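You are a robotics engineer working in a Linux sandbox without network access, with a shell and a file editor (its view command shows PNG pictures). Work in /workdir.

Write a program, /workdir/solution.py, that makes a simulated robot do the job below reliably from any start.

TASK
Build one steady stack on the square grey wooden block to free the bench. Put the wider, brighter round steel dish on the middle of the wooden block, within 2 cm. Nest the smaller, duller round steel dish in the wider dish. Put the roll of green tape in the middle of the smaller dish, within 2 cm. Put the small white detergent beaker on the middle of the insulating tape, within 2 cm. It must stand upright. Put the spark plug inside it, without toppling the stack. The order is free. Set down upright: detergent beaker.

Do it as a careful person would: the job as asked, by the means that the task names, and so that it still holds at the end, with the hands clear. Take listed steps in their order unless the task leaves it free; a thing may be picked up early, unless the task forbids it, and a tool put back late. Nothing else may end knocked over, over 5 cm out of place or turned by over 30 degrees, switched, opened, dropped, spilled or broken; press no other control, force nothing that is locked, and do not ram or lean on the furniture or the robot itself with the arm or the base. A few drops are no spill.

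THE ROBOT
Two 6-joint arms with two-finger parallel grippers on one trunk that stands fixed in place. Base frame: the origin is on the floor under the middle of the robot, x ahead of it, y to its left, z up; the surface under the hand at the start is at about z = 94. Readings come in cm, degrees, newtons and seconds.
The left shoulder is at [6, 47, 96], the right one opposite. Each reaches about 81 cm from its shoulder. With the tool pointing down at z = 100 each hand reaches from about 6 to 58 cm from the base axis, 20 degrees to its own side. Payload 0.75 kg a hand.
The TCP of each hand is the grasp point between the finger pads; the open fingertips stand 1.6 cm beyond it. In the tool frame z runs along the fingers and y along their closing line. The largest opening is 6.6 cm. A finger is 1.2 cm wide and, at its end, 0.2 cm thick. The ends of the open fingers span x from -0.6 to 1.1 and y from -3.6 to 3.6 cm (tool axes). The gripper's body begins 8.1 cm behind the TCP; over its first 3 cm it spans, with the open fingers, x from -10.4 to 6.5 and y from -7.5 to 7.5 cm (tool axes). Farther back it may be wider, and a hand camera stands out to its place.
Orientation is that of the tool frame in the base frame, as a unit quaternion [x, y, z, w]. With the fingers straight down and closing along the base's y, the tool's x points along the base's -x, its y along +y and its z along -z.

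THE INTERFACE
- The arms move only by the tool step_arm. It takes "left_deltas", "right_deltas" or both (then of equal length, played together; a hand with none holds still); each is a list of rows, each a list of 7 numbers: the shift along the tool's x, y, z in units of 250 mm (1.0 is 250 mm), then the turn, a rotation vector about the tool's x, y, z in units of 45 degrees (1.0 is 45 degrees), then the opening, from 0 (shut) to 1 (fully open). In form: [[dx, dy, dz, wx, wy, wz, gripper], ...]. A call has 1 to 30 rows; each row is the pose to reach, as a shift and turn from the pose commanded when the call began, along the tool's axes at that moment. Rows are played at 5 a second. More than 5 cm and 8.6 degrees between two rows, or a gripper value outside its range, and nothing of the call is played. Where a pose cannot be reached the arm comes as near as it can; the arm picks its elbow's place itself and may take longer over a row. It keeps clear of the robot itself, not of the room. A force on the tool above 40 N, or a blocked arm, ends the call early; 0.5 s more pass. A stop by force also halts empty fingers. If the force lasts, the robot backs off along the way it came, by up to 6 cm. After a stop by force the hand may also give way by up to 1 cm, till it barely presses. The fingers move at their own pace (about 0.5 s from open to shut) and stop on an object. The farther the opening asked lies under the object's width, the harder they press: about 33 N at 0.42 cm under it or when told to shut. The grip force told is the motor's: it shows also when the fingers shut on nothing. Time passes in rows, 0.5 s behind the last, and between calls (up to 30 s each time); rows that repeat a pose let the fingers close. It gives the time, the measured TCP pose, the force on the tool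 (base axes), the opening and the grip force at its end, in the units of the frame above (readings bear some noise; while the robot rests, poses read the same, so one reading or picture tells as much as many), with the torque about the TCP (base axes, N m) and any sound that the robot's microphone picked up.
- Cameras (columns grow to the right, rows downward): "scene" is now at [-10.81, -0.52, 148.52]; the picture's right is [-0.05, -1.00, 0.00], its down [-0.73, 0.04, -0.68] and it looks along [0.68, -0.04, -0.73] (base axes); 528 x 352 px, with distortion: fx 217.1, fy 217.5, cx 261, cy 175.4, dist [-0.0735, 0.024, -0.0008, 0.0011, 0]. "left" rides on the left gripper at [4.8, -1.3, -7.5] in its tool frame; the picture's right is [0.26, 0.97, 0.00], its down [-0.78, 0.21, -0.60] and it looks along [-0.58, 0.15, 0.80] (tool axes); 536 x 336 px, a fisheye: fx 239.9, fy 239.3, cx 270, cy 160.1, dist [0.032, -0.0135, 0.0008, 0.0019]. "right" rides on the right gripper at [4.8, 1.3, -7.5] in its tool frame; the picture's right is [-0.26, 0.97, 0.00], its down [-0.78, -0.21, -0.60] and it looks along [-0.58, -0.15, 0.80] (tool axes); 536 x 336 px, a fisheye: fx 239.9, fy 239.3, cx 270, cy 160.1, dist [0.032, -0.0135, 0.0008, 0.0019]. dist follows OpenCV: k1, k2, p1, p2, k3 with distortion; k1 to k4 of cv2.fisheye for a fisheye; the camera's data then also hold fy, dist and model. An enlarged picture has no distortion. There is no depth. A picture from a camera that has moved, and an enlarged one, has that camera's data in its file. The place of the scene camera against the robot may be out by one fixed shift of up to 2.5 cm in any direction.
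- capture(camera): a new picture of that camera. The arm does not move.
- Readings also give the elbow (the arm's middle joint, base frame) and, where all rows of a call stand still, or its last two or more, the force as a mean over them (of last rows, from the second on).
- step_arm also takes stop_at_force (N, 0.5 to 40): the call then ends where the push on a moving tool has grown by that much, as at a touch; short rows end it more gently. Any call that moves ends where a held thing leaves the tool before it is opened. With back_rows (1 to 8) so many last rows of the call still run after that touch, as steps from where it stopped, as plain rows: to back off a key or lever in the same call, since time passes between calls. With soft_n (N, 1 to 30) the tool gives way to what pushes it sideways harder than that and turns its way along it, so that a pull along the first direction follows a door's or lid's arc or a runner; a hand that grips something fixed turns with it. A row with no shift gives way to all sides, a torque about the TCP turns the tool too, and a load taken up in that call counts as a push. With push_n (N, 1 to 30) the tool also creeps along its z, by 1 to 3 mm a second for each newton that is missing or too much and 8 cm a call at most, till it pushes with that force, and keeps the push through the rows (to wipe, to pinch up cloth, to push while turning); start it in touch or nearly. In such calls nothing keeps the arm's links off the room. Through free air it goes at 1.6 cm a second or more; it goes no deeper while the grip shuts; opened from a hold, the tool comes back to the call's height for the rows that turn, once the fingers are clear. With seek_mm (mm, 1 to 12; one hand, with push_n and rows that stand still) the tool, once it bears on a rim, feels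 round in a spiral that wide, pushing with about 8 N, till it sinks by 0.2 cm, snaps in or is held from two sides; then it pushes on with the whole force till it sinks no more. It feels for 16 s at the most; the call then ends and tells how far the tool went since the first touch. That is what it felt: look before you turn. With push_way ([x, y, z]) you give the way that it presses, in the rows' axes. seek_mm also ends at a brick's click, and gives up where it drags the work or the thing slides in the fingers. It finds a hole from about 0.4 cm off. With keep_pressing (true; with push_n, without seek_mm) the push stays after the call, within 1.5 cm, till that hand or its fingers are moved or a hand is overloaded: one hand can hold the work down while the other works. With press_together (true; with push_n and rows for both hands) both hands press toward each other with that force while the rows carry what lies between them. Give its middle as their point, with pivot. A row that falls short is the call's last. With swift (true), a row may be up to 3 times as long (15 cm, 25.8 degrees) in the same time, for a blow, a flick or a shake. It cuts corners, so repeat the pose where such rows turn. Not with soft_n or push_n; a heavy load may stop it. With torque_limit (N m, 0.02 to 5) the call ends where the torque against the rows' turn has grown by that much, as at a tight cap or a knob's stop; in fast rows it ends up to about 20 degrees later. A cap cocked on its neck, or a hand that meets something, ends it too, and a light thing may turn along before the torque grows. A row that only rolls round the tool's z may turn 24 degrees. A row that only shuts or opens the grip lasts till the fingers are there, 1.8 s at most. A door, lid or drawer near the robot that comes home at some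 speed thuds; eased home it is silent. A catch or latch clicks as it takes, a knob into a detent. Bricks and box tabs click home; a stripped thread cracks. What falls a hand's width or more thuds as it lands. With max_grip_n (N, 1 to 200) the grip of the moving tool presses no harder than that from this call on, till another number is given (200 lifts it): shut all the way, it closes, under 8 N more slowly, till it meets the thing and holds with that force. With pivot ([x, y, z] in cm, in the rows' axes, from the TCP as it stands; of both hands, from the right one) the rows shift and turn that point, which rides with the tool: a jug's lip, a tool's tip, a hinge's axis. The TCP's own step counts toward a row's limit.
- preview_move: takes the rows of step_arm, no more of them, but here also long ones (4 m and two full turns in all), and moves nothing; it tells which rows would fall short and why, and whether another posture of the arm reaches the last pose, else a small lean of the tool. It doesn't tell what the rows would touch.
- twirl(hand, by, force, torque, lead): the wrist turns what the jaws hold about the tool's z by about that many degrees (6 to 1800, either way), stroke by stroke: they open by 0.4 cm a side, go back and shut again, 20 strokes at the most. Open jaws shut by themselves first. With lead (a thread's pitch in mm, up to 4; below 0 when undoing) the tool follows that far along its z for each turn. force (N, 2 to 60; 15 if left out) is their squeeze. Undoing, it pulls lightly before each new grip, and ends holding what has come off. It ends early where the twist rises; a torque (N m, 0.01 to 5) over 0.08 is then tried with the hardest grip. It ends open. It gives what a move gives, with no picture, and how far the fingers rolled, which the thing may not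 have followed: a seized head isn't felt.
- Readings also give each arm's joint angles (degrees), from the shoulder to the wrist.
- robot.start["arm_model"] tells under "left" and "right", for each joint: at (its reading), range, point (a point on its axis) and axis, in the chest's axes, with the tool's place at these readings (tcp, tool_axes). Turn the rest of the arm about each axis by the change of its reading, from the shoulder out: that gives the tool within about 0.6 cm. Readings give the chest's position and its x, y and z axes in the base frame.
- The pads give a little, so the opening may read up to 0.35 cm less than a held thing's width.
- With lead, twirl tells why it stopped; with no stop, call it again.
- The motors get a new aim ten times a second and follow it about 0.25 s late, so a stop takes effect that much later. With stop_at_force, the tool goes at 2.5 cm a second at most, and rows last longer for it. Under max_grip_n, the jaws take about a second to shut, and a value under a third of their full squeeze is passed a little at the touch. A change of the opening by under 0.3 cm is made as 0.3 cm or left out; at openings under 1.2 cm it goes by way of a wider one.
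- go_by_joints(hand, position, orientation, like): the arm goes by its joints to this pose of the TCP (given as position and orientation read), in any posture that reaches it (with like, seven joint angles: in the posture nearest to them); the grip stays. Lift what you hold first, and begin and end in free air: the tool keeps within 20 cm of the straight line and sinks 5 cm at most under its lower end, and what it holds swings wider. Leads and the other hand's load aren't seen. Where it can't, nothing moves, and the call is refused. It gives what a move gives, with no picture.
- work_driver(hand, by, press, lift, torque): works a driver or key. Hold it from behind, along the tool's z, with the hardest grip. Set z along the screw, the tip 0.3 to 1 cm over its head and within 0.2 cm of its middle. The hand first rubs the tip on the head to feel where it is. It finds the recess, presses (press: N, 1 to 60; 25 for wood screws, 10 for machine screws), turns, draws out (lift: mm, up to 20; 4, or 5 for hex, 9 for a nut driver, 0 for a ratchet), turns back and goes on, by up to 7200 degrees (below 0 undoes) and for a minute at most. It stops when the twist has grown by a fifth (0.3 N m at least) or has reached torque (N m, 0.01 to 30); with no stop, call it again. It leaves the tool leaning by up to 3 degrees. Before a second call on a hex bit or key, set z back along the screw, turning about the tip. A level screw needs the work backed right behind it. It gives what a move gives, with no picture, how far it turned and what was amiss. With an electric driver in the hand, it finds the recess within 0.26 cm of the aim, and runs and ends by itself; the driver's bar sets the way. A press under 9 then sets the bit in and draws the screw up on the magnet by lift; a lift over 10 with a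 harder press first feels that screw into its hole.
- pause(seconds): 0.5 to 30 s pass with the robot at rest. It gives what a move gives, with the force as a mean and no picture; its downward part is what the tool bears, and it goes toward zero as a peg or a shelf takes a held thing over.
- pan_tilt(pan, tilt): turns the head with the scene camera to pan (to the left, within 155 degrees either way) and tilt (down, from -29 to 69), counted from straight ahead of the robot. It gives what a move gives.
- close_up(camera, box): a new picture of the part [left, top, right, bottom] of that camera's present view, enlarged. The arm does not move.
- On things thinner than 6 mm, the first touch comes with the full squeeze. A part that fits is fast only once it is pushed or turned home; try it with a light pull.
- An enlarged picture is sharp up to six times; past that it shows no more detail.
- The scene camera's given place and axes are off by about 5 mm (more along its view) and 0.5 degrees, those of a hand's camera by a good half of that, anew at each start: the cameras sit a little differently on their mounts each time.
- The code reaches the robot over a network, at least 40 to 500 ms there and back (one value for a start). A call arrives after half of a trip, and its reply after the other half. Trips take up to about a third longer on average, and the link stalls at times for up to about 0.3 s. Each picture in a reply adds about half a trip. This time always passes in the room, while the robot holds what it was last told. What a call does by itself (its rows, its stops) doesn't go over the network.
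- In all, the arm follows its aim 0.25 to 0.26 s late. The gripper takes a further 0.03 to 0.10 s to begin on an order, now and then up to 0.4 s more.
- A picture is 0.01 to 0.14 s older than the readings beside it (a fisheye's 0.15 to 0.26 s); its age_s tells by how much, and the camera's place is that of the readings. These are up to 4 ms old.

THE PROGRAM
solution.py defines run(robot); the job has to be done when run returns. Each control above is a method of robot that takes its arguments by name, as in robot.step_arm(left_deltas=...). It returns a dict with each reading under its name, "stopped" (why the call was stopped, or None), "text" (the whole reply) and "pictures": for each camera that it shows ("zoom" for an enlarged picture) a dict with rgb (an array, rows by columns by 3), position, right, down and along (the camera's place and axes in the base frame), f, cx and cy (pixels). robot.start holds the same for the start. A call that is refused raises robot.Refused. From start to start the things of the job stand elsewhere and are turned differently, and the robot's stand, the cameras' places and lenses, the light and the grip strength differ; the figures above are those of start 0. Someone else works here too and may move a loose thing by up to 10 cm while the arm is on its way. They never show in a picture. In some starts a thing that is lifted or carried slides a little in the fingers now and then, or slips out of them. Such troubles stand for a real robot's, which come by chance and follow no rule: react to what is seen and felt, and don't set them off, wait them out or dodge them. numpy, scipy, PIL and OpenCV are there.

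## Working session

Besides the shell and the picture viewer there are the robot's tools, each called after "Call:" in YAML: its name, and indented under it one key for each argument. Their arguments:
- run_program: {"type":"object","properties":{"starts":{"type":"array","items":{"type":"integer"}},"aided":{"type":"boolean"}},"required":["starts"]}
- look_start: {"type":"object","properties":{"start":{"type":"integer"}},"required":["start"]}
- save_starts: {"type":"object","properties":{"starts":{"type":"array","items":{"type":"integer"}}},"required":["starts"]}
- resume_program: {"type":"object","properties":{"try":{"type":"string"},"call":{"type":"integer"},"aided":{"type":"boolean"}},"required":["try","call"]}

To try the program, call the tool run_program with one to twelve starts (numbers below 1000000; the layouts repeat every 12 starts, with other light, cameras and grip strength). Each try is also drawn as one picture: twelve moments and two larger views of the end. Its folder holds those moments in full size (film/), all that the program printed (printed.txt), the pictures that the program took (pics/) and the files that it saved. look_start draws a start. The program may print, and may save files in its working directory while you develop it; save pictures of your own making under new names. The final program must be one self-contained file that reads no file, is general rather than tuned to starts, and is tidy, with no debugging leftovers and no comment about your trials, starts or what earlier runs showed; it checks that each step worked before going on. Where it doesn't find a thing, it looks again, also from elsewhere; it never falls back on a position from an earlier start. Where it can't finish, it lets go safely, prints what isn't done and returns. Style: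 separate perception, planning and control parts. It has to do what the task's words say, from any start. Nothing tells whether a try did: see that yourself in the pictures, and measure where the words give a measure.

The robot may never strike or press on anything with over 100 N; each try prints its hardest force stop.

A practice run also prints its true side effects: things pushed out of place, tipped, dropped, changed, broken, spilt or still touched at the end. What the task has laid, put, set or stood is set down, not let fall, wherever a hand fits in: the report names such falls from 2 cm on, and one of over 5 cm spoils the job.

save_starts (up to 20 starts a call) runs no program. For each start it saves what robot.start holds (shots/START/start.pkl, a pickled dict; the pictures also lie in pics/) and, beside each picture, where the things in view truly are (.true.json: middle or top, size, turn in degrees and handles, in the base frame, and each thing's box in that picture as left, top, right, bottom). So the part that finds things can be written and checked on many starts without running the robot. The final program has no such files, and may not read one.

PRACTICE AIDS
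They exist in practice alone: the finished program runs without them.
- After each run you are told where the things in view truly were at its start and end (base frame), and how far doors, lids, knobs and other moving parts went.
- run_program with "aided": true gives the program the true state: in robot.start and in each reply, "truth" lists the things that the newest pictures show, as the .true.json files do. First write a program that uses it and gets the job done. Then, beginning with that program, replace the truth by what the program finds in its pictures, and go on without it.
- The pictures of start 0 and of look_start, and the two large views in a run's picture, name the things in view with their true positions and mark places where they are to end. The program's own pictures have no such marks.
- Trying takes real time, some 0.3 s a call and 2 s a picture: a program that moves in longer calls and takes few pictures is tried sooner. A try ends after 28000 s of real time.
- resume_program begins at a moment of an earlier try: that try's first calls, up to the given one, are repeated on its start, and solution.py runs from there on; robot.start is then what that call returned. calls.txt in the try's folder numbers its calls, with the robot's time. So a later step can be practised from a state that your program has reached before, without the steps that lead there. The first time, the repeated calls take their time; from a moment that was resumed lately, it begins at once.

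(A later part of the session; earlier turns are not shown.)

```bash
cd /workdir && cat src/e_control.py dev/debug.py
```

```text
# ============================================================================
# Control
# ============================================================================

class Setback(Exception):
    """A step did not go as planned; the job looks again and goes on from what it finds."""


class OutOfReach(Setback):
    """A pose lies beyond the arm's limits; the arm has not moved."""


class Link:
    """Passes calls to the robot and keeps its latest readings."""

    def __init__(self, robot):
        self.robot, self.readings = robot, robot.start

    def act(self, control, **arguments):
        try:
            self.readings = getattr(self.robot, control)(**arguments)
        except self.robot.Refused as refusal:
            raise Setback(f"{control} was refused: {refusal}") from refusal
        return self.readings

    def close_up(self, camera, box):
        return self.robot.close_up(camera=camera, box=[int(v) for v in box])["pictures"]["zoom"]


class Arm:
    """Moves one arm along joint paths, making up for the way its soft joints trail."""

    # How far a joint rests from its command after it has moved up, and after it has moved down.
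    TRAIL = np.array([(-0.25, -0.45, -0.15, -0.3, -0.3, -0.3), (0.25, 1.5, 1.05, 0.3, 0.3, 0.3)])
    PARKED = np.array([0.0, -12.0, 82.0, 0.0, 105.0, 0.0])
    PICTURE_BOX = (90, 0, 450, 60)

    def __init__(self, link, hand):
        self.link, self.hand = link, hand
        self.kinematics = Kinematics(link.readings, hand)
        self.trail = self.TRAIL.copy()
        self.command = raised(self.read_pose, 0.22)
        self.opening = Gripper.OPEN
        self.force = 40.0
        self.mount_error = None
        self.sighted = False

    @property
    def read_pose(self):
        pose = shift(self.link.readings[self.hand + "_position"])
        pose[:3, :3] = Rotation.from_quat(self.link.readings[self.hand + "_orientation"]).as_matrix()
        return pose

    @property
    def pose(self):
        return self.kinematics.forward(self.joints)

    @property
    def joints(self):
        return self.kinematics.solve(self.read_pose)

    @property
    def width(self):
        return self.link.readings[self.hand + "_width"]

    def hulls(self):
        """Sets of points whose hulls cover the arm."""
        cube = box_points(np.full(3, -4.5), np.full(3, 4.5), 9)
        links = self.kinematics.links(self.joints)
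        return ([transform(self.pose, part) for part in Gripper.BODY + Gripper.fingers(self.width)]
                + [(part[:, None] + cube).reshape(-1, 3) for part in (links[:7], links[7:])])

    def _play(self, commands, **options):
        """Send tool poses as rows; raise a Setback if the robot ends them early."""
        steps = inverse(self.command) @ commands
        rows = np.c_[origin(steps) / 25, rotation_vector(steps) / 45,
                     np.full(len(steps), self.opening / Gripper.OPEN)]
        reply = self.link.act("step_arm", **{self.hand + "_deltas": rows.tolist()},
                              max_grip_n=self.force, **options)
        self.command = commands[-1]
        if reply["stopped"] or any("out of reach" in key for key in reply):
            self.command = self.read_pose
            raise Setback(f"the {self.hand} arm stopped early: {reply['stopped'] or 'out of reach'}")

    def follow(self, corners, pace, free=True):
        """Go through joint corners at a pace in cm a row; free says that nothing will be touched."""
        dense = np.vstack([np.linspace(a, b, 24) for a, b in zip(corners, corners[1:])])
        poses = self.kinematics.frames(dense)[2]
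        steps = inverse(poses[:-1]) @ poses[1:]
        effort = np.maximum(norm(origin(steps)) / pace, norm(rotation_vector(steps)) / min(2.5 * pace, 6.0))
        effort = np.r_[0, np.cumsum(effort)]
        count = int(np.ceil(effort[-1])) + 2
        speed = np.minimum(np.minimum(np.arange(count), np.arange(count)[::-1]) / 2 + 0.5, 1)
        marks = np.r_[0, np.cumsum(speed)] / speed.sum() * effort[-1]
        path = np.stack([np.interp(marks, effort, column) for column in dense.T], 1)

        trail, aims = self.joints - self.kinematics.solve(self.command), []
        for before, joints in zip(path, path[1:]):
            edge = np.where(joints > before, *self.trail)
            room = np.minimum(10 * np.abs(joints - before), 1.0)
            trail = trail + np.clip(edge - trail, -room, room)
            aims.append(joints - trail)
        commands = self.kinematics.frames(aims)[2]
        while len(commands):
            within = norm(rotation_vector(inverse(self.command) @ commands[:30])) < 110
            count = len(within) if within.all() else within.argmin()
            self._play(commands[:count])
            commands = commands[count:]
        if free:
            last = path[-1] - path[max(len(path) - 3, 0)]
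            seen = np.clip(self.joints - self.kinematics.solve(self.command),
                           self.TRAIL[0] - 0.6, self.TRAIL[1] + 0.6)
            for edge, moved in zip(self.trail, (last > 0.3, last < -0.3)):
                edge[moved] += 0.5 * (seen - edge)[moved]

    def glide(self, target, pace=1.2, free=True):
        """Take the tool straight to a pose."""
        corners = self.kinematics.inverse(straight_line(self.pose, target, 6))
        if not np.isfinite(self.kinematics.strain(corners[1:], slack=3)).all():
            raise OutOfReach("the pose is out of reach")
        self.follow(np.vstack([self.joints, corners[1:]]), pace, free)

    def is_at(self, target, within):
        return (norm(origin(target) - origin(self.pose)) < within
                and norm(rotation_vector(target @ inverse(self.pose))) < 10 * within)

    def reach(self, target, within):
        """Glide to a pose in free air and take out what is left of the miss."""
        for _ in range(3):
            if not self.is_at(target, within):
                self.glide(target)

    def grip(self, opening, force=None):
        self.opening, self.force = opening, force or self.force
        self._play(np.stack([self.command] * 4))

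    def release(self, opening):
        """Open the fingers to an opening, or as much further as it takes for them to let go."""
        for _ in range(3):
            self.grip(min(max(opening, self.width + 0.6), Gripper.OPEN))
            if self.link.readings[self.hand + "_finger_force"] < 1.5 or self.width < self.opening:
                break

    def view(self):
        """The hand camera's picture with the fingers left out; it calibrates the mount on them."""
        view = View(self.link.close_up(self.hand, self.PICTURE_BOX))
        mount = inverse(self.read_pose) @ view.pose
        if self.mount_error is None and self.width > Gripper.OPEN - 0.1:
            view.pose = mount
            self.mount_error = finger_offset(view)
        if self.mount_error is not None:
            mount = shift(-self.mount_error) @ mount
        view.pose = self.pose @ mount
        for finger, side in zip(Gripper.fingers(self.width), (-1, 1)):
            view.hide(transform(self.pose, np.vstack([finger + 0.12 * way for way in (Z, Y, -Y, -X)])))
        return view


class Head:
    """Takes sharp, wide pictures of the bench with the scene camera."""

    TILT = 42
    TILES = [(left, top, left + 192, top + 128) for top in (62, 162) for left in (0, 168, 336)]

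    def __init__(self, link):
        self.link = link
        self.first_pan = link.readings["head pan, tilt"][0]
        self.correction = np.eye(4)

    def view(self, pan, arms):
        self.link.act("pan_tilt", pan=self.first_pan + pan, tilt=self.TILT)
        view = View(stitch([self.link.close_up("scene", box) for box in self.TILES]))
        view.pose = self.correction @ view.pose
        for arm in arms:
            for hull in arm.hulls():
                view.hide(hull)
        return view




# ---------------------------------------------------------------- development only
import pickle, time, traceback
np.set_printoptions(precision=2, suppress=True, linewidth=200)
_NAMES = ['wood offcut','steel parts dish','oil dish','insulating tape','beaker of detergent','spark plug']
_S = dict(n=0, truth={}, t0=time.time(), views=[])
def _log(*a):
    with open('log.txt','a') as f: print(*a, file=f)
def _wrap(cls, name):
    def deco(f):
        old = getattr(cls, name); setattr(cls, name, lambda *a, **k: f(old, *a, **k))
    return deco
def _truth(t):
    i = [x.name for x in make_things()].index(t.name); T = _S['truth'].get(_NAMES[i])
    if T is None or t.pose is None: return ''
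    mid = transform(t.pose, np.array([[0,0,0 if i==5 else t.shape.height/2]]))[0]
    return f" err{mid-np.array(T['centre'])} tilt{angle_between(z_axis(t.pose),Z):.0f}/{T.get('tilt',0):.0f}"
def _draw(view, things, label, k=1):
    img = (255*(view.colour/255)**.8*(.65+.35*view.clear[...,None])).astype(np.uint8).copy()
    for t in things:
        if t.pose is None: continue
        for u,v in np.clip(view.project(seen_outline(view.eye,t,things)[0]),-99,3000):
            cv2.circle(img,(int(round(u*16)),int(round(v*16))),12,(255,0,0),-1,cv2.LINE_AA,4)
    _S['n'] += 1
    cv2.putText(img,f"{_S['n']} {label}",(4,18),0,.6,(255,255,0),2)
    cv2.imwrite(f"v{_S['n']:03d}.jpg", img[...,::-1], [cv2.IMWRITE_JPEG_QUALITY,88])
@_wrap(Link,'close_up')
def _(old, self, camera, box):
    r = self.robot.close_up(camera=camera, box=[int(v) for v in box]); _S['calls']=_S.get('calls',0)+1
    _note(r)
    return r['pictures']['zoom']
@_wrap(Link,'act')
def _(old, self, control, **k):
    _S['calls']=_S.get('calls',0)+1
    return old(self, control, **k)
@_wrap(Arm,'view')
def _(old, self):
    had = self.mount_error is not None
    v = old(self); _S['view'] = v; _S['vpose'] = v.pose.copy(); _S['vclear']=v.clear.copy()
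    if not had: _log('  mount', self.hand, self.mount_error)
    return v
@_wrap(Head,'view')
def _(old, self, *a):
    v = old(self, *a); _S['view'] = v; return v
@_wrap(Explorer,'scan')
def _(old, self, *a, **k):
    r = old(self, *a, **k); _draw(_S['view'], self.scene.things, 'scan')
    _log(f"#{_S['n']} scan", *[f'\n     {t.name} {t.place if t.pose is not None else None} {support(_S["view"],t,self.scene.standing())[0] if t.pose is not None else 0:.2f}{_truth(t)}' for t in self.scene.things])
    return r
@_wrap(Explorer,'look')
def _(old, self, arm, *a, **k):
    seen = []; t0 = time.time(); _S['view'] = None
    before = dict(poses=[t.pose for t in self.scene.things], state=[(t.level,t.sightings,t.confirmed) for t in self.scene.things], read=arm.read_pose, hand=arm.hand, error=arm.kinematics.error.copy(), cov=arm.kinematics.covariance.copy(), posture=arm.kinematics.posture, held=self.scene.held and self.scene.things.index(self.scene.held), grasp=self.move and self.move.grasp.pose, sighted=arm.sighted, tool=arm.pose, width=arm.width)
    try:
        r = old(self, arm, *a, **k); seen = r[1]; return r
    finally:
        v = _S['view']; sc = self.scene
        if v is not None:
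            clear = v.clear; v.clear = _S['vclear']; v._fields = {}
            _draw(v, sc.things, arm.hand)
            pickle.dump(dict(before, png=cv2.imencode('.png',v.colour.astype(np.uint8))[1], f=v.focal, c=v.centre, pose=_S['vpose'], after=v.pose, after_poses=[t.pose for t in sc.things], truth=dict(_S['truth'])), open(f"v{_S['n']:03d}.pkl",'wb'))
            out = f"#{_S['n']} look c{_S['calls']} {time.time()-t0:.1f}s jump {displacement(before['tool'],arm.pose)}"
            for t in sc.things:
                if t.pose is None: continue
                v.clear = _S['vclear'] if t is sc.held else clear; v._fields = {}
                s, share = support(v, t, sc.standing())
                if share > .1: out += f"\n     {'H' if t is sc.held else '+' if t in seen else '-'} {t.name[:6]} {s:.2f}@{share:.2f}{_truth(t)}"
                if t is sc.held: out += f" grasp {origin(self.move.grasp.pose)} {z_axis(self.move.grasp.pose)}"
            _log(out); v.clear = clear; v._fields = {}
@_wrap(Arm,'follow')
def _(old, self, corners, pace, *a, **k):
    try: old(self, corners, pace, *a, **k)
    finally:
        r = self.link.readings; want = self.kinematics.frames(corners[-1])[2]
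        _log(f"  c{_S['calls']} t{r['time_s']:.0f} {self.hand[0]} to {origin(self.kinematics.forward(corners[-1]))} miss {origin(self.read_pose)-origin(want)} {norm(rotation_vector(self.read_pose@inverse(want))):.1f} F{np.round(r[self.hand+'_force'])} w{self.width} trail {np.round(self.joints-self.kinematics.solve(self.command),1)}", r['stopped'] or '', *[f'{k}: {r[k]}' for k in r if 'sound' in k or 'heard' in k])
@_wrap(Arm,'grip')
def _(old, self, *a, **k):
    p = self.read_pose
    try: old(self, *a, **k)
    finally:
        r = self.link.readings
        _log(f"  c{_S['calls']} grip {a} w{self.width} f{r[self.hand+'_finger_force']} moved {origin(self.read_pose)-origin(p)} F{np.round(r[self.hand+'_force'])}", r['stopped'] or '', *[f'{k}: {r[k]}' for k in r if 'sound' in k or 'heard' in k])
@_wrap(Handler,'pick')
def _(old, self, m):
    _log(f'== pick {m.thing.name} {m.arm.hand} {type(m.goal).__name__} cost {m.cost:.1f} q {np.round(m.arm.kinematics.inverse(m.thing.pose@m.grasp.pose))} grasp {origin(m.grasp.pose)} {z_axis(m.grasp.pose)}'); return old(self, m)
@_wrap(Handler,'place')
def _(old, self):
    _log(f'== place {self.move.thing.name} {type(self.move.goal).__name__}'); return old(self)
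@_wrap(Scene,'_best_match')
def _(old, self, view, thing, rests, spread, level, centre, reach):
    t0=time.time(); r = old(self, view, thing, rests, spread, level, centre, reach)
    if r[1] is not None: _log(f'   ? {thing.name} rests{len(rests)} z{level:.0f} score {r[0]:.2f} at {origin(r[1])}{_truth(replace(thing,pose=r[1]))} {time.time()-t0:.1f}s')
    return r
@_wrap(Scene,'find_inside')
def _(old, self, view, thing, cup):
    r = old(self, view, thing, cup); _log('   ? inside', r, r and support(view, thing, self.standing()), _truth(thing)); return r
@_wrap(Thing,'lose')
def _(old, self):
    _log('!! lost', self.name); old(self)
    if traceback.extract_stack()[-3].name not in ('peer_into_cup','next_move'): _S.setdefault('setbacks',[]).append(f"#{_S['n']} lost {self.name}")
def _note(r):
    for t in r.get('truth',[]):
        o = _S['truth'].get(t['name']); job = _S.get('job')
        mine = job and job.move and _NAMES[job.scene.things.index(job.move.thing)]==t['name'] and (job.scene.held is not None or not job.move.thing.confirmed)
        if o and t['name'] in _NAMES and not mine and norm(np.array(o['centre'])-t['centre'])>0.7:
            m = f"MOVED {t['name']} {o['centre']}->{t['centre']} tilt {t.get('tilt',0)}"; _log('!!', m); _S.setdefault('setbacks',[]).append(f"#{_S['n']} {t['name'][:9]} moved {norm(np.array(o['centre'])-t['centre']):.1f}")
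        _S['truth'][t['name']] = t
@_wrap(Job,'run')
def _(old, self):
    _S['job'] = self; return old(self)
@_wrap(Setback,'__init__')
def _(old, self, *a):
    _log('!! setback', *a); _S.setdefault('setbacks',[]).append(f"#{_S['n']} {a[0][:70]}"); old(self, *a)
_run = run
_print = print
def print(*a, **k):
    if 'file' in k or not str(a[0]).startswith('Looking again'): _print(*a, **k)
def run(robot):
    try: _run(robot)
    except Exception:
        _log(traceback.format_exc()); print(traceback.format_exc()[-250:])
    print('real %.0f s, %d looks' % (time.time()-_S['t0'], _S['n']), *_S.get('setbacks',[])[:8], sep='; ')
```

```bash
cd /workdir && cat src/f_task.py
```

```text
# ============================================================================
# Task
# ============================================================================

class Impasse(Exception):
    """The job cannot be taken any further."""


class Explorer:
    """Moves the arms about the bench and keeps the scene up to date with what the cameras show."""

    def __init__(self, robot):
        link = Link(robot)
        self.arms = [Arm(link, hand) for hand in ("left", "right")]
        self.head = Head(link)
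        self.scene = Scene()
        self.planner = Planner(self.scene, self.arms)
        self.block = self.scene.things[0]
        self.move = None

    def load(self, arm):
        """Points on what an arm holds, in its tool frame, or None."""
        if self.scene.held is not None and self.move.arm is arm:
            return transform(inverse(self.move.grasp.pose), self.scene.held.shape.skin)
        return None

    def travel(self, arm, joints):
        """Take an arm to a posture, over everything that is in the way, with the other one parked."""
        if joints is not arm.PARKED:
            self.park(other for other in self.arms if other is not arm)
        load = self.load(arm)
        route = self.planner.route(arm.kinematics, arm.joints, joints, max(arm.opening, arm.width), load)
        arm.follow(route, 3.6 if load is None else 2.4)

    def park(self, arms):
        for arm in arms:
            if np.abs(arm.joints - arm.PARKED)[:3].max() > 12:
                self.travel(arm, arm.PARKED)

    def look(self, arm):
        """Take a hand picture; update the load, the arm's error and the things. Gives those seen."""
        covariance = arm.kinematics.predict(arm.joints)
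        view, loaded = arm.view(), self.load(arm) is not None
        if loaded:
            self._check_load(view)
        mount = inverse(arm.pose) @ view.pose
        seen, information = self.scene.register(view, Prior(view.pose, covariance, origin(arm.pose)))
        if len(seen) >= 2 or any(arm.sighted or thing.sightings for thing in seen):
            arm.kinematics.correct(view.pose @ inverse(mount), information)
            arm.sighted = True
            for other in self.arms:
                if not other.sighted:
                    other.kinematics.stand_beside(arm.kinematics)
        for thing in self.scene.standing() if arm.sighted else []:
            if thing in seen:
                self.scene.confirm(thing)
            elif self.scene.denies(view, thing):
                thing.confirmed = False
        if loaded:
            self.scene.held.pose = arm.pose @ inverse(self.move.grasp.pose)
        return view, seen

    def _check_load(self, view):
        """Measure how the load sits in the fingers, and leave it out of the picture."""
        move, held = self.move, self.scene.held
        held.pose, move.looks = move.arm.pose @ inverse(move.grasp.pose), move.looks + 1
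        if self.scene.track(view, held, move.arm.pose @ shift(Gripper.TIP), fresh=move.looks == 1):
            move.grasp = replace(move.grasp, pose=inverse(held.pose) @ move.arm.pose)
            move.unseen = 0
        else:
            move.unseen += 1
            if move.unseen <= 2 or not move.grasp.fits(move.arm.width):
                raise Setback(f"the {held.name} is not seen in the hand")
        view.hide(held.skin())

    def watch(self, arm, thing):
        """Make sure from where the hand is that a thing is in its place, and that nothing near has moved.

        Gives what is seen of the thing's pile.
        """
        view, seen = self.look(arm)
        pile, others = self.scene.pile(thing), self.scene.standing()
        glimpsed = [other for other in pile if other in self.scene.in_view(view)]
        if glimpsed and all(support(view, other, others)[0] < other.proof for other in glimpsed):
            thing.confirmed = False
        for other in others:
            if (not other.confirmed and norm(other.place - thing.place) < 16
                    and other.on_bench() and self.scene.pile(other) == [other]):
                before = other.place
                if self.scene.find(view, other, before, 13) and norm(other.place - before) > 1:
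                    raise Setback(f"the {other.name} has moved")
        if not thing.confirmed:
            raise Setback(f"the {thing.name} is not seen in its place")
        return [other for other in pile if other in seen]

    def nearest_arm(self, point):
        if self.scene.held is not None:
            return self.move.arm
        return min(self.arms, key=lambda arm: norm(point - arm.kinematics.shoulder) - 16 * arm.sighted)

    def look_at(self, arm, point, distance):
        if self.load(arm) is None:
            arm.opening = Gripper.OPEN
        self.travel(arm, self.planner.viewpoint(arm.kinematics, point, distance, self.load(arm)))
        return self.look(arm)

    def survey(self, point, anyhow, distance=28, about=None):
        """Look down on a point with a hand; drop the beliefs it disproves and seek the missing things."""
        arm = self.nearest_arm(point)
        view, _ = self.look_at(arm, point, distance)
        for thing in self.scene.standing():
            if arm.sighted and not thing.confirmed and (thing is about or self.scene.denies(view, thing)):
                self.scene.refute(thing)
        for thing in self.scene.missing():
            self.scene.find(view, thing, point, 40, anyhow)

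    def scan(self, pan, anyhow):
        """Search a head picture for the missing things."""
        self.park(self.arms)
        view = self.head.view(pan, self.arms)
        for _ in range(2):
            for thing in self.scene.missing():
                around = (view.aim(), 55) if self.block.pose is None else (self.block.place, 48)
                self.scene.find(view, thing, *around, anyhow)
            expected = view.pose
            self.scene.register(view, Prior.within(view.pose, (0.2, 0.2, 0.8, 0.3, 0.3, 0.1)))
            self.head.correction = view.pose @ inverse(expected) @ self.head.correction

    def sweep(self, angle, anyhow):
        """Survey the bench beside the middle of the known things."""
        known = [thing for thing in self.scene.standing() if thing.confirmed] or self.scene.standing()
        if known:
            middle = np.mean([thing.place for thing in known], axis=0) * (1, 1, 0) + BENCH_Z * Z
            swing = turn(Z, angle, self.nearest_arm(middle).kinematics.shoulder)
            self.survey(transform(swing, middle[None])[0], anyhow)

    def locate(self, wanted, looks):
        """Take further looks, each a (method, angle), until the wanted things are confirmed."""
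        def lacking():
            return [thing for thing in wanted if not thing.confirmed and thing is not self.scene.held]

        def verify():
            for thing, distance in product(wanted, (22, 26)):
                if thing in lacking() and thing.pose is not None:
                    self.survey(thing.place, True, distance, about=thing)

        verify()
        for thing in wanted:
            if thing in lacking() and thing.last_place is not None:
                self.survey(thing.last_place * (1, 1, 0) + BENCH_Z * Z, True)
                verify()
        for method, angle in looks:
            if lacking():
                method(angle, True)
                verify()
        return not lacking()


class Handler(Explorer):
    """Picks things up and sets them down, checking each step with the hand's camera."""

    def pick(self, move):
        arm, thing, grasp = move.arm, move.thing, move.grasp
        self.move, arm.opening = move, grasp.opening
        move.pickup, move.floor = thing.pose @ grasp.pose, thing.skin()[:, 2].min()
        self.travel(arm, arm.kinematics.inverse(arm.kinematics.eased(backed_off(move.pickup, HOVER))))
        for _ in range(2):
            if thing not in self.watch(arm, thing):
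                thing.confirmed = False
                raise Setback(f"the {thing.name} is not seen from the hand")
            arm.reach(backed_off(thing.pose @ grasp.pose, APPROACH), within=0.25)
        arm.glide(thing.pose @ grasp.pose, 0.7, free=False)
        arm.grip(0.0, grasp.force)
        if not grasp.fits(arm.width):
            thing.expect(thing.pose, thing.level)
            raise Setback(f"the fingers did not close on the {thing.name}")
        self.scene.held, move.pickup = thing, arm.pose
        move.grasp = replace(grasp, pose=inverse(thing.pose) @ arm.pose)
        arm.glide(arm.kinematics.eased(raised(arm.pose, 4.0)))
        self.look(arm)

    def placing(self):
        """Choose how to set the load down as it is now held: at its goal if that can be, or else aside.

        Gives which of the goal's options to take and the slack that it needs, or None.
        """
        move = self.move
        ready = move.goal.base is None or move.goal.base.confirmed
        for aside in (False, True) if ready and move.unseen < 2 and move.setbacks < 4 else (True,):
            move.goal = self.planner.aside(move.thing) if aside else move.goal
            for slack in (0.0, 0.3, 0.6):
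                costs = self.planner.place_costs(move.arm, move.thing, move.grasp, move.goal, slack)
                if np.isfinite(costs.min()):
                    return costs.argmin(), slack
        return None

    def place(self):
        move, plan = self.move, self.placing()
        if plan is None or move.setbacks > 6:
            self.put_back()
            return
        arm, thing, goal, (choice, slack) = move.arm, move.thing, move.goal, plan

        def tool(height):
            return raised(goal.options(thing, move.grasp)[0][choice] @ move.grasp.pose, height)

        def check():
            if goal.base is None:
                self.look(arm)
            assured = goal.base is None or self.watch(arm, goal.base)
            if np.isinf(self.planner.place_costs(arm, thing, move.grasp, goal, slack + 0.4)[choice]):
                raise Setback(f"the {thing.name} has shifted in the hand")
            return assured

        self.travel(arm, arm.kinematics.inverse(arm.kinematics.eased(tool(HOVER + 2))))
        assured = check()
        arm.reach(arm.kinematics.eased(tool(3.5)), within=0.2)
        if not check() and not assured and move.setbacks == 0:
            goal.base.confirmed = False
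            raise Setback(f"the {goal.base.name} is hidden from the hand")
        for _ in range(3):
            arm.reach(tool(1.5), within=0.2)
            check()
            if arm.is_at(tool(1.5), 0.35):
                break
        self.leave(tool(-0.15), goal.release(move.grasp))

    def put_back(self):
        """Lower the load, as it hangs in the fingers, on to the place it came from."""
        move, arm = self.move, self.move.arm
        tool = raised(move.pickup, move.floor - transform(move.pickup, self.load(arm))[:, 2].min())
        self.travel(arm, arm.kinematics.inverse(arm.kinematics.eased(raised(tool, HOVER))))
        self.leave(tool, move.grasp.opening)

    def leave(self, tool, opening):
        """Lower the hand to a pose, let go of the load, get clear and look at it."""
        move, arm = self.move, self.move.arm
        arm.glide(tool, 0.5, free=False)
        arm.release(opening)
        self.scene.held = None
        move.thing.expect(tool @ inverse(move.grasp.pose))
        self.withdraw()
        self.move = None
        self.look(arm)

    def withdraw(self):
        """Take the hand up and away from what it was about to take or to leave."""
        arm = self.move.arm
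        way = backed_off if self.scene.held is None else raised
        try:
            arm.glide(arm.kinematics.eased(way(arm.pose, HOVER)))
        except OutOfReach:
            arm.follow([arm.joints, arm.joints - (0, 8, 0, 0, 0, 0)], 1.2)

    def regain(self):
        """After a setback in a move, find out whether the load is still in the hand, and get clear."""
        move, held = self.move, self.scene.held
        if move is None:
            return
        if held is None:
            self.planner.failed.append(move.pickup)
        else:
            move.setbacks += 1
            move.arm.grip(0.0)
            held.pose = move.arm.pose @ inverse(move.grasp.pose)
            if not move.grasp.fits(move.arm.width):
                self.scene.held = None
                held.lose()
        if self.scene.held is None and move.arm.opening == 0:
            move.arm.release(move.grasp.release)
        try:
            if self.planner.is_low(move.arm.pose):
                self.withdraw()
        finally:
            self.move = None if self.scene.held is None else move


class Job(Handler):
    """Builds the stack from the bottom up, and repairs it where it is not as it should be."""

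    STEPS = 32
    FRESH, SETTLED = 1.1, 1.7

    def __init__(self, robot):
        super().__init__(robot)
        self.pieces = self.scene.things[1:]
        self.cup, self.plug = self.pieces[-2:]
        self.goals = {thing: (Inside if thing is self.plug else OnTop)(base)
                      for base, thing in zip(self.scene.things, self.pieces)}
        self.hemmed_in = None
        self.cup_in_doubt = False
        self.looks = [(self.scan, 0), (self.sweep, 0), (self.sweep, 25), (self.sweep, -25), (self.scan, 30),
                      (self.scan, -30), (self.sweep, 48), (self.sweep, -48)]

    def meets_goal(self, thing, within=SETTLED):
        goal = self.goals[thing]
        return {thing, goal.base} <= set(self.scene.standing()) and goal.met_by(thing, within)

    def stacked(self):
        """The things that are in their places, from the bottom up."""
        done = list(takewhile(self.meets_goal, self.pieces))
        return done if not done or self.meets_goal(done[-1], self.FRESH) else done[:-1]

    def next_move(self, stacked):
        """Clear the stack of what lies in it out of turn, or else add the next thing to it."""
        self.scene.widen_area()
        if self.meets_goal(self.plug):
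            self.plug.lose()
            self.cup_in_doubt = True
        strays = [thing for thing in self.pieces[len(stacked) + 1:] if thing.confirmed
                  and (thing is self.hemmed_in or not thing.on_bench())]
        thing = max(strays, key=lambda stray: stray.place[2], default=self.pieces[len(stacked)])
        move = (self.planner.direct(thing, self.planner.aside(thing)) if strays
                else self.planner.move(thing, self.goals[thing]))
        if not np.isfinite(move.cost) and stacked and np.isfinite(
                Planner(self.scene, self.arms, ignored=stacked).direct(thing, None).cost):
            self.hemmed_in = thing
            move = self.planner.direct(stacked[-1], self.planner.aside(stacked[-1]))
        if not np.isfinite(move.cost):
            raise Impasse(f"no hand can take the {thing.name} to its place")
        return move

    def get_bearings(self):
        """Find the things with the head, and then with a hand, which calibrates its arm on them."""
        for count, (method, angle) in enumerate(self.looks):
            if not any(arm.sighted for arm in self.arms) or self.scene.missing() and count < 4:
                method(angle, False)
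        if not any(arm.sighted for arm in self.arms):
            raise Impasse("the things of the job are not found")

    def peer_into_cup(self):
        """Look down into the beaker to see whether the plug is in it."""
        if self.plug.pose is not None:
            self.plug.lose()
        mouth = self.cup.place + self.cup.shape.height * Z
        for distance in (13, 17, 11):
            view, seen = self.look_at(self.nearest_arm(mouth), mouth, distance)
            if self.cup in seen and self.scene.find_inside(view, self.plug, self.cup):
                break

    def take_stock(self):
        """Make sure of the stack and of the next thing; gives the things that are in their places."""
        if not any(arm.sighted for arm in self.arms):
            self.get_bearings()
        while True:
            wanted = self.scene.things[:len(self.stacked()) + 2]
            if self.cup_in_doubt and self.plug in wanted and self.locate(wanted[:-1], self.looks):
                self.cup_in_doubt = False
                self.peer_into_cup()
            if not self.locate(wanted, self.looks):
                raise Impasse("not found: " + ", ".join(t.name for t in wanted if not t.confirmed))
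            if len(self.stacked()) + 1 < len(wanted) or len(wanted) == len(self.scene.things):
                return self.stacked()

    def advance(self):
        """Make one move; tell whether there is more to do."""
        if self.scene.held is None:
            stacked = self.take_stock()
            if len(stacked) == len(self.pieces):
                return False
            move = self.next_move(stacked)
            if not move.arm.sighted:
                self.look_at(move.arm, (move.thing.place + self.block.place) / 2, 28)
                return True
            self.pick(move)
        elif self.move.goal.base is not None:
            self.locate([self.move.goal.base], [])
        thing = self.move.thing
        self.cup_in_doubt |= isinstance(self.move.goal, Inside)
        self.place()
        if thing is self.hemmed_in:
            self.hemmed_in = None
        return True

    def retire(self):
        """Leave the hands empty and clear of the bench."""
        if self.scene.held is not None:
            self.put_back()
        self.park(self.arms)
        return False

    def persist(self, step, times):
        """Repeat a step while it has more to do, getting clear after each setback."""
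        for _ in range(times):
            try:
                self.regain()
                if not step():
                    return
            except Setback as setback:
                print(f"Looking again: {setback}.")

    def run(self):
        try:
            self.persist(self.advance, self.STEPS)
        except Impasse as impasse:
            print(f"Stopping: {impasse}.")
        self.persist(self.retire, 4)
        undone = [thing.name for thing in self.pieces[len(list(takewhile(self.meets_goal, self.pieces))):]]
        print("Not in place: " + ", ".join(undone) + "." if undone else "The stack is complete.")


def run(robot):
    Job(robot).run()
```

Call:
run_program:
  starts: [4,5,8,9]
  aided: true

```text
start 4: the program ran to its end; ended at 225 s after 129 calls; force stops 0; side effects: none; picture: runs/011_start4/film.png
truly, at the start (base frame, cm): steel parts dish middle [38.2, -9.8, 96.1], turned 135.0 degrees; wood offcut middle [36.2, 11.9, 96.5], turned 13.0 degrees; oil dish middle [36.7, 33.1, 95.7], turned 98.0 degrees; insulating tape middle [49.8, 19.9, 94.9], turned 130.0 degrees; beaker of detergent middle [50.7, 7.9, 97.8], turned -122.0 degrees; spark plug middle [50.0, 30.2, 95.2], turned 93.0 degrees; plastic water pitcher middle [42.5, -76.5, 103.3], turned 0.0 degrees; cork-lined clutch plate middle [63.0, -44.0, 94.2], turned -60.0 degrees; cork-lined clutch plate middle [64.0, -55.5, 94.2], turned -78.0 degrees; empty clutch basket middle [64.0, -31.5, 96.6], turned -90.0 degrees
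truly, at the end (base frame, cm): steel parts dish middle [36.2, 12.0, 101.1], turned 148.0 degrees; wood offcut middle [36.2, 11.9, 96.5], turned 13.0 degrees; oil dish middle [36.0, 12.0, 102.1], turned 151.0 degrees; insulating tape middle [36.0, 11.8, 101.7], turned 114.0 degrees; beaker of detergent middle [36.1, 11.8, 106.5], turned -140.0 degrees; spark plug middle [36.4, 11.9, 106.6], turned 0.0 degrees; plastic water pitcher middle [42.5, -76.5, 103.3], turned 0.0 degrees; cork-lined clutch plate middle [63.0, -44.0, 94.2], turned -60.0 degrees; cork-lined clutch plate middle [64.0, -55.5, 94.2], turned -78.0 degrees; empty clutch basket middle [64.0, -31.5, 96.6], turned -90.0 degrees
The stack is complete.
real 550 s, 41 looks; #9 steel par moved 1.4; #11 oil dish moved 6.6; #12 the small dish has moved; #18 oil dish moved 1.7; #25 insulatin moved 1.5; #32 beaker of moved 1.3; #39 spark plu moved 3.3

start 5: the program ran to its end; ended at 232 s after 126 calls; force stops 0; side effects: none; picture: runs/011_start5/film.png
truly, at the start (base frame, cm): steel parts dish middle [39.0, -5.9, 96.1], turned 104.0 degrees; wood offcut middle [34.5, 13.3, 96.5], turned -95.0 degrees; oil dish middle [41.5, 33.3, 95.7], turned 106.0 degrees; insulating tape middle [49.6, 19.7, 94.9], turned 26.0 degrees; beaker of detergent middle [51.8, 9.4, 97.8], turned -57.0 degrees; spark plug middle [54.5, 36.7, 95.2], turned 177.0 degrees; plastic water pitcher middle [42.5, -76.5, 103.3], turned 0.0 degrees; cork-lined clutch plate middle [63.0, -44.0, 94.2], turned -60.0 degrees; cork-lined clutch plate middle [64.0, -55.5, 94.2], turned -78.0 degrees; empty clutch basket middle [64.0, -31.5, 96.6], turned -90.0 degrees
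truly, at the end (base frame, cm): steel parts dish middle [34.5, 12.8, 101.1], turned 108.0 degrees; wood offcut middle [34.6, 13.1, 96.5], turned -95.0 degrees; oil dish middle [34.4, 12.7, 102.1], turned 73.0 degrees; insulating tape middle [34.4, 12.6, 101.7], turned 7.0 degrees; beaker of detergent middle [34.1, 12.5, 106.5], turned -20.0 degrees; spark plug middle [34.4, 12.6, 106.6], turned 8.0 degrees; plastic water pitcher middle [42.5, -76.5, 103.3], turned 0.0 degrees; cork-lined clutch plate middle [63.0, -44.0, 94.2], turned -60.0 degrees; cork-lined clutch plate middle [64.0, -55.5, 94.2], turned -78.0 degrees; empty clutch basket middle [64.0, -31.5, 96.6], turned -90.0 degrees
The stack is complete.
real 541 s, 39 looks; #2 lost beaker; #8 steel par moved 1.5; #15 oil dish moved 1.2; #22 insulatin moved 1.7; #29 beaker of moved 1.6; #37 spark plu moved 2.7

start 8: the program ran to its end; ended at 219 s after 128 calls; force stops 0; side effects: none; picture: runs/011_start8/film.png
truly, at the start (base frame, cm): steel parts dish middle [44.1, -6.1, 96.1], turned 173.0 degrees; wood offcut middle [35.1, 17.1, 96.5], turned 111.0 degrees; oil dish middle [35.9, 40.1, 95.7], turned -66.0 degrees; insulating tape middle [50.7, 22.3, 94.9], turned 36.0 degrees; beaker of detergent middle [53.7, 11.6, 97.8], turned -139.0 degrees; spark plug middle [48.5, 34.9, 95.2], turned -73.0 degrees; plastic water pitcher middle [42.5, -71.5, 103.3], turned 0.0 degrees; cork-lined clutch plate middle [63.0, -39.0, 94.2], turned -60.0 degrees; cork-lined clutch plate middle [64.0, -50.5, 94.2], turned -78.0 degrees; empty clutch basket middle [64.0, -26.5, 96.6], turned -90.0 degrees
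truly, at the end (base frame, cm): steel parts dish middle [34.9, 17.5, 101.1], turned -176.0 degrees; wood offcut middle [35.1, 17.1, 96.5], turned 112.0 degrees; oil dish middle [34.7, 17.4, 102.1], turned -105.0 degrees; insulating tape middle [34.8, 17.4, 101.7], turned 20.0 degrees; beaker of detergent middle [34.8, 17.4, 106.5], turned -152.0 degrees; spark plug middle [35.2, 17.5, 106.7], turned 2.0 degrees; plastic water pitcher middle [42.5, -71.5, 103.3], turned 0.0 degrees; cork-lined clutch plate middle [63.0, -39.0, 94.2], turned -60.0 degrees; cork-lined clutch plate middle [64.0, -50.5, 94.2], turned -78.0 degrees; empty clutch basket middle [64.0, -26.5, 96.6], turned -90.0 degrees
The stack is complete.
real 524 s, 39 looks; #9 steel par moved 1.8; #16 oil dish moved 1.6; #23 insulatin moved 1.5; #30 beaker of moved 1.4; #37 spark plu moved 2.4

start 9: the program ran to its end; ended at 283 s after 138 calls; force stops 0; side effects: none; picture: runs/011_start9/film.png
truly, at the start (base frame, cm): steel parts dish middle [31.6, -10.4, 96.1], turned 119.0 degrees; wood offcut middle [31.2, 14.2, 96.5], turned 100.0 degrees; oil dish middle [35.6, 39.9, 95.7], turned -26.0 degrees; insulating tape middle [47.0, 19.0, 94.9], turned -90.0 degrees; beaker of detergent middle [45.2, 10.8, 97.8], turned -26.0 degrees; spark plug middle [44.6, 28.6, 95.2], turned -170.0 degrees; plastic water pitcher middle [37.5, -76.5, 103.3], turned 0.0 degrees; cork-lined clutch plate middle [58.0, -44.0, 94.2], turned -60.0 degrees; cork-lined clutch plate middle [59.0, -55.5, 94.2], turned -78.0 degrees; empty clutch basket middle [59.0, -31.5, 96.6], turned -90.0 degrees
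truly, at the end (base frame, cm): steel parts dish middle [31.2, 14.2, 101.1], turned -112.0 degrees; wood offcut middle [31.2, 14.2, 96.5], turned 100.0 degrees; oil dish middle [31.0, 14.2, 102.1], turned -64.0 degrees; insulating tape middle [31.1, 14.2, 101.7], turned -111.0 degrees; beaker of detergent middle [31.5, 14.4, 106.5], turned -61.0 degrees; spark plug middle [31.8, 14.6, 106.6], turned 6.0 degrees; plastic water pitcher middle [37.5, -76.5, 103.3], turned 0.0 degrees; cork-lined clutch plate middle [58.0, -44.0, 94.2], turned -60.0 degrees; cork-lined clutch plate middle [59.0, -55.5, 94.2], turned -78.0 degrees; empty clutch basket middle [59.0, -31.5, 96.6], turned -90.0 degrees
The stack is complete.
real 692 s, 43 looks; #2 steel par moved 6.4; #3 the wide dish has moved; #3 steel par moved 2.9; #5 the pose is out of reach; #13 steel par moved 1.5; #20 oil dish moved 1.7; #27 insulatin moved 1.6; #34 beaker of moved 1.4
```

```bash
cd /workdir && sed -n 1,75p runs/011_start9/log.txt | cut -c1-210
```

```text
  c1 t2 l to [ 29.58  47.   116.29] miss [-0.24 -0.05  0.3 ] 1.3 F[10. -0. 12.] w6.6 trail [ 0.4  0.6  0.  -0.6 -0.   0.2] 
   ? wooden block rests1 z94 score 0.56 at [31.38 12.57 94.  ] err[ 0.18 -1.63 -0.  ] tilt0/0 5.4s
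   ? wide dish rests1 z94 score 0.85 at [ 32.07 -11.56  94.  ] err[ 0.47 -1.16  0.  ] tilt0/0 1.2s
   ? small dish rests1 z94 score 0.76 at [35.81 37.66 94.  ] err[ 0.21 -2.24  0.05] tilt0/0 1.2s
   ? tape rests1 z94 score 0.95 at [47.08 17.25 94.  ] err[ 0.08 -1.75  0.05] tilt0/0 1.3s
   ? beaker rests1 z94 score 0.85 at [45.23  9.21 94.  ] err[ 0.03 -1.59 -0.05] tilt0/0 1.4s
   ? spark plug rests1 z94 score 0.55 at [44.69 26.62 95.16] err[ 0.09 -1.98 -0.04] tilt90/0 8.3s
#1 scan 
     wooden block [31.83 12.6  94.  ] 0.73 err[ 0.63 -1.6  -0.  ] tilt0/0 
     wide dish [ 32.   -11.94  94.  ] 0.81 err[ 0.4  -1.54  0.  ] tilt0/0 
     small dish [35.8 38.  94. ] 0.78 err[ 0.2  -1.9   0.05] tilt0/0 
     tape [47.12 17.31 94.  ] 0.95 err[ 0.12 -1.69  0.05] tilt0/0 
     beaker [45.38  9.19 94.  ] 0.88 err[ 0.18 -1.61 -0.05] tilt0/0 
     spark plug [44.71 26.78 95.16] 0.63 err[ 0.11 -1.82 -0.04] tilt90/0
  c9 t22 l to [ 40.94  12.28 116.51] miss [-0.03  0.06  0.02] 0.5 F[-12.  13. -11.] w6.6 trail [ 0.1 -0.8  1.6  0.2 -0.2 -0.1] 
  mount left [-0.08  0.08 -0.13]
#2 look c10 2.8s jump [ 0.57 -1.87 -0.08  2.53 -1.08 -2.49]
     + wooden 0.62@0.43 err[ 0.5  -1.65  0.  ] tilt0/0
     + wide d 0.89@0.57 err[ 0.48 -1.38  0.  ] tilt0/0
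     + tape 0.94@1.00 err[ 0.12 -1.67  0.05] tilt0/0
     + beaker 0.96@1.00 err[ 0.2  -1.66 -0.05] tilt0/0
== pick wide dish left OnTop cost 0.0 q [-62.  41.  54.  -5.  69. -79.] grasp [-3.12  6.4   3.58] [ 0.14 -0.24 -0.96]
  c11 t27 l to [ 30.49  -3.16 103.35] miss [-0.04 -0.01 -0.45] 0.5 F[ 1. -2.  6.] w2.25 trail [ 0.  -0.3  0.3  0.5 -0.2 -0.1] 
!! MOVED steel parts dish [31.6, -10.4, 96.1]->[34.2, -16.3, 96.1] tilt 0
#3 look c12 3.3s jump [ 0.26  0.06  0.05  0.17 -0.48 -0.06]
     + wooden 0.94@0.19 err[ 0.44 -1.67  0.  ] tilt0/0
     - wide d 0.13@0.74 err[-2.12  4.52  0.  ] tilt0/0
   ? wide dish rests1 z94 score 0.78 at [ 34.5  -17.51  94.  ] err[ 0.3  -1.21  0.  ] tilt0/0 0.5s
!! setback the wide dish has moved
== pick wide dish left OnTop cost 0.4 q [ -65.   52.   37.  -12.   67. -118.] grasp [-6.81 -1.82  3.32] [ 0.36 -0.23 -0.9 ]
  c13 t32 l to [ 29.18 -10.27 102.74] miss [ 0.11 -0.1  -0.09] 0.4 F[-12.  25.  -8.] w2.25 trail [ 0.  -0.3  1.1  0.7 -0.3  0.1] 
!! MOVED steel parts dish [34.2, -16.3, 96.1]->[35.4, -18.9, 96.1] tilt 0
#4 look c14 2.1s jump [-0.82  1.38 -0.05  1.6  -0.26  0.27]
     + wide d 0.75@0.77 err[-0.53  0.44  0.  ] tilt0/0
  c15 t35 l to [ 29.58 -12.5  100.03] miss [ 0.07  0.03 -0.12] 0.4 F[-13.  28.  -7.] w2.25 trail [-0.  -0.4  1.5  0.7 -0.4  0. ] 
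#5 look c16 1.7s jump [-0.06  0.44 -0.01 -1.77  0.29  0.19]
     + wide d 0.92@0.65 err[-0.5   0.17  0.  ] tilt0/0
!! setback the pose is out of reach
  c17 t39 l to [ 29.54  -9.3  105.25] miss [-0.25 -0.35 -1.46] 1.5 F[ 14. -30.   8.] w2.25 trail [-0.4  2.6 -0.5  0.7 -0.1 -0.5] 
  c18 t44 l to [ 30.91  46.64 116.64] miss [-0.21  0.1   0.12] 0.9 F[11. -1.  9.] w2.25 trail [ 0.6  0.7  0.2 -0.7 -0.7  0.2] 
  c19 t48 r to [ 32.89  -3.74 116.53] miss [-0.02  0.19 -0.44] 1.2 F[-10. -18. -13.] w6.6 trail [ 0.3  0.1  1.  -0.7  0.4  0.2] 
  mount right [-0.48  0.13  0.3 ]
#6 look c20 3.2s jump [-0.   -1.14  0.2   0.47 -0.75  0.57]
     + wooden 0.86@0.92 err[ 0.33 -1.61  0.  ] tilt0/0
     - wide d 0.10@0.25 err[-0.5   0.17  0.  ] tilt0/0
     + tape 0.90@0.57 err[ 0.19 -1.71  0.05] tilt0/0
     + beaker 0.83@1.00 err[ 0.33 -1.64 -0.05] tilt0/0
     - spark  0.42@1.00 err[ 0.11 -1.82 -0.04] tilt90/0
== pick wide dish right OnTop cost 0.3 q [  61.   41.   58.  -23.   93. -104.] grasp [-4.99  4.98  3.32] [ 0.43  0.02 -0.9 ]
  c22 t57 r to [ 34.78  -9.75 102.74] miss [ 0.29 -0.06  0.05] 0.6 F[ -6. -11.  -2.] w2.16 trail [-0.1 -0.   0.8 -0.3 -0.4  0.2] 
#7 look c23 1.9s jump [-0.98  1.34 -0.46  0.66  0.47 -0.74]
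     + wide d 0.86@0.76 err[-0.41  0.03  0.  ] tilt0/0
  c24 t60 r to [ 35.63 -10.93 100.03] miss [ 0.08  0.08 -0.77] 0.5 F[12. 23.  4.] w2.16 trail [ 0.2  2.3  0.1  0.  -0.   0.7] 
  c25 t61 r to [ 35.63 -10.93 100.03] miss [ 0.17  0.02 -0.45] 0.7 F[ 2.  1. -6.] w2.16 trail [-0.   2.6  0.8 -0.3 -0.2  0.2] 
  c26 t63 r to [ 35.63 -10.93 100.03] miss [ 0.15  0.1  -0.37] 0.1 F[14. 23.  5.] w2.16 trail [-0.   2.4 -0.1 -0.4 -0.2  0.3] 
#8 look c27 1.5s jump [-0.12  0.07  0.03 -0.17 -0.25 -0.09]
     + wide d 0.81@0.64 err[-0.38  0.    0.  ] tilt0/0
  c28 t65 r to [ 35.66 -10.95 100.03] miss [ 0.03 -0.01 -0.44] 0.5 F[ 9. 17.  1.] w2.16 trail [ 0.3  2.5  0.2 -0.5 -0.4  0.3] 
  c29 t67 r to [ 35.66 -10.95 100.03] miss [ 0.1   0.06 -0.17] 0.3 F[-2. -4. -9.] w2.16 trail [ 0.2  2.5  0.7 -0.5 -0.2  0.2] 
  c30 t69 r to [ 36.43 -11.99  97.32] miss [ 0.07  0.05 -0.17] 0.5 F[12. 22.  3.] w2.16 trail [ 0.2  2.6 -0.5 -0.4  0.6 -0. ] 
  c31 grip (0.0, 40.0) w0.3 f22.0 moved [ 0.17 -0.17  0.19] F[ 8. 12.  2.] 
  c32 t73 r to [ 36.67 -12.11 101.34] miss [ 0.08  0.08 -0.71] 0.1 F[ -1.  -3. -14.] w0.24 trail [-0.   2.5  1.7  0.  -1.2  0.7] 
#9 look c33 2.2s jump [ 0.01 -0.02  0.   -0.01 -0.05  0.05]
     H wide d 0.88@0.54 err[-0.09 -0.31 -0.13] tilt4/4 grasp [-4.75  5.11  3.25] [ 0.49 -0.01 -0.87]
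== place wide dish OnTop
  c36 t86 r to [ 25.68   8.8  110.25] miss [ 0.15  0.07 -0.81] 0.8 F[-11. -29. -16.] w0.27 trail [ 0.1  0.3  2.  -0.8 -0.2  0. ] 
#10 look c37 2.5s jump [ 0.71 -0.16  0.12 -0.24 -1.44 -0.27]
     + wooden 0.67@0.12 err[ 0.3  -1.57  0.  ] tilt0/0
     H wide d 0.78@0.55 err[ 0.27 -1.63  0.01] tilt3/4 grasp [-4.75  5.11  3.3 ] [ 0.49 -0.02 -0.87]
     + small  0.70@0.70 err[ 0.11 -1.93  0.05] tilt0/0
  c38 t89 r to [ 25.65   8.85 105.8 ] miss [ 0.09 -0.05 -1.09] 1.1 F[10. 24.  6.] w0.27 trail [ 0.1  2.5  0.9 -1.  -0.4  0.6] 
  c39 t91 r to [ 25.65   8.85 105.8 ] miss [-0.02 -0.04 -0.76] 1.0 F[ -2.  -7. -12.] w0.27 trail [ 0.2  2.6  1.8 -0.7 -0.4  0.2] 
  c40 t92 r to [ 25.65   8.85 105.8 ] miss [-0.    0.13 -0.38] 0.5 F[ 2.  7. -3.] w0.27 trail [ 0.2  2.6  1.2 -0.6 -0.1  0.2] 
#11 look c41 2.2s jump [ 0.04  0.06 -0.03 -0.46 -0.42  0.25]
     + wooden 0.84@0.25 err[ 0.28 -1.58  0.  ] tilt0/0
```

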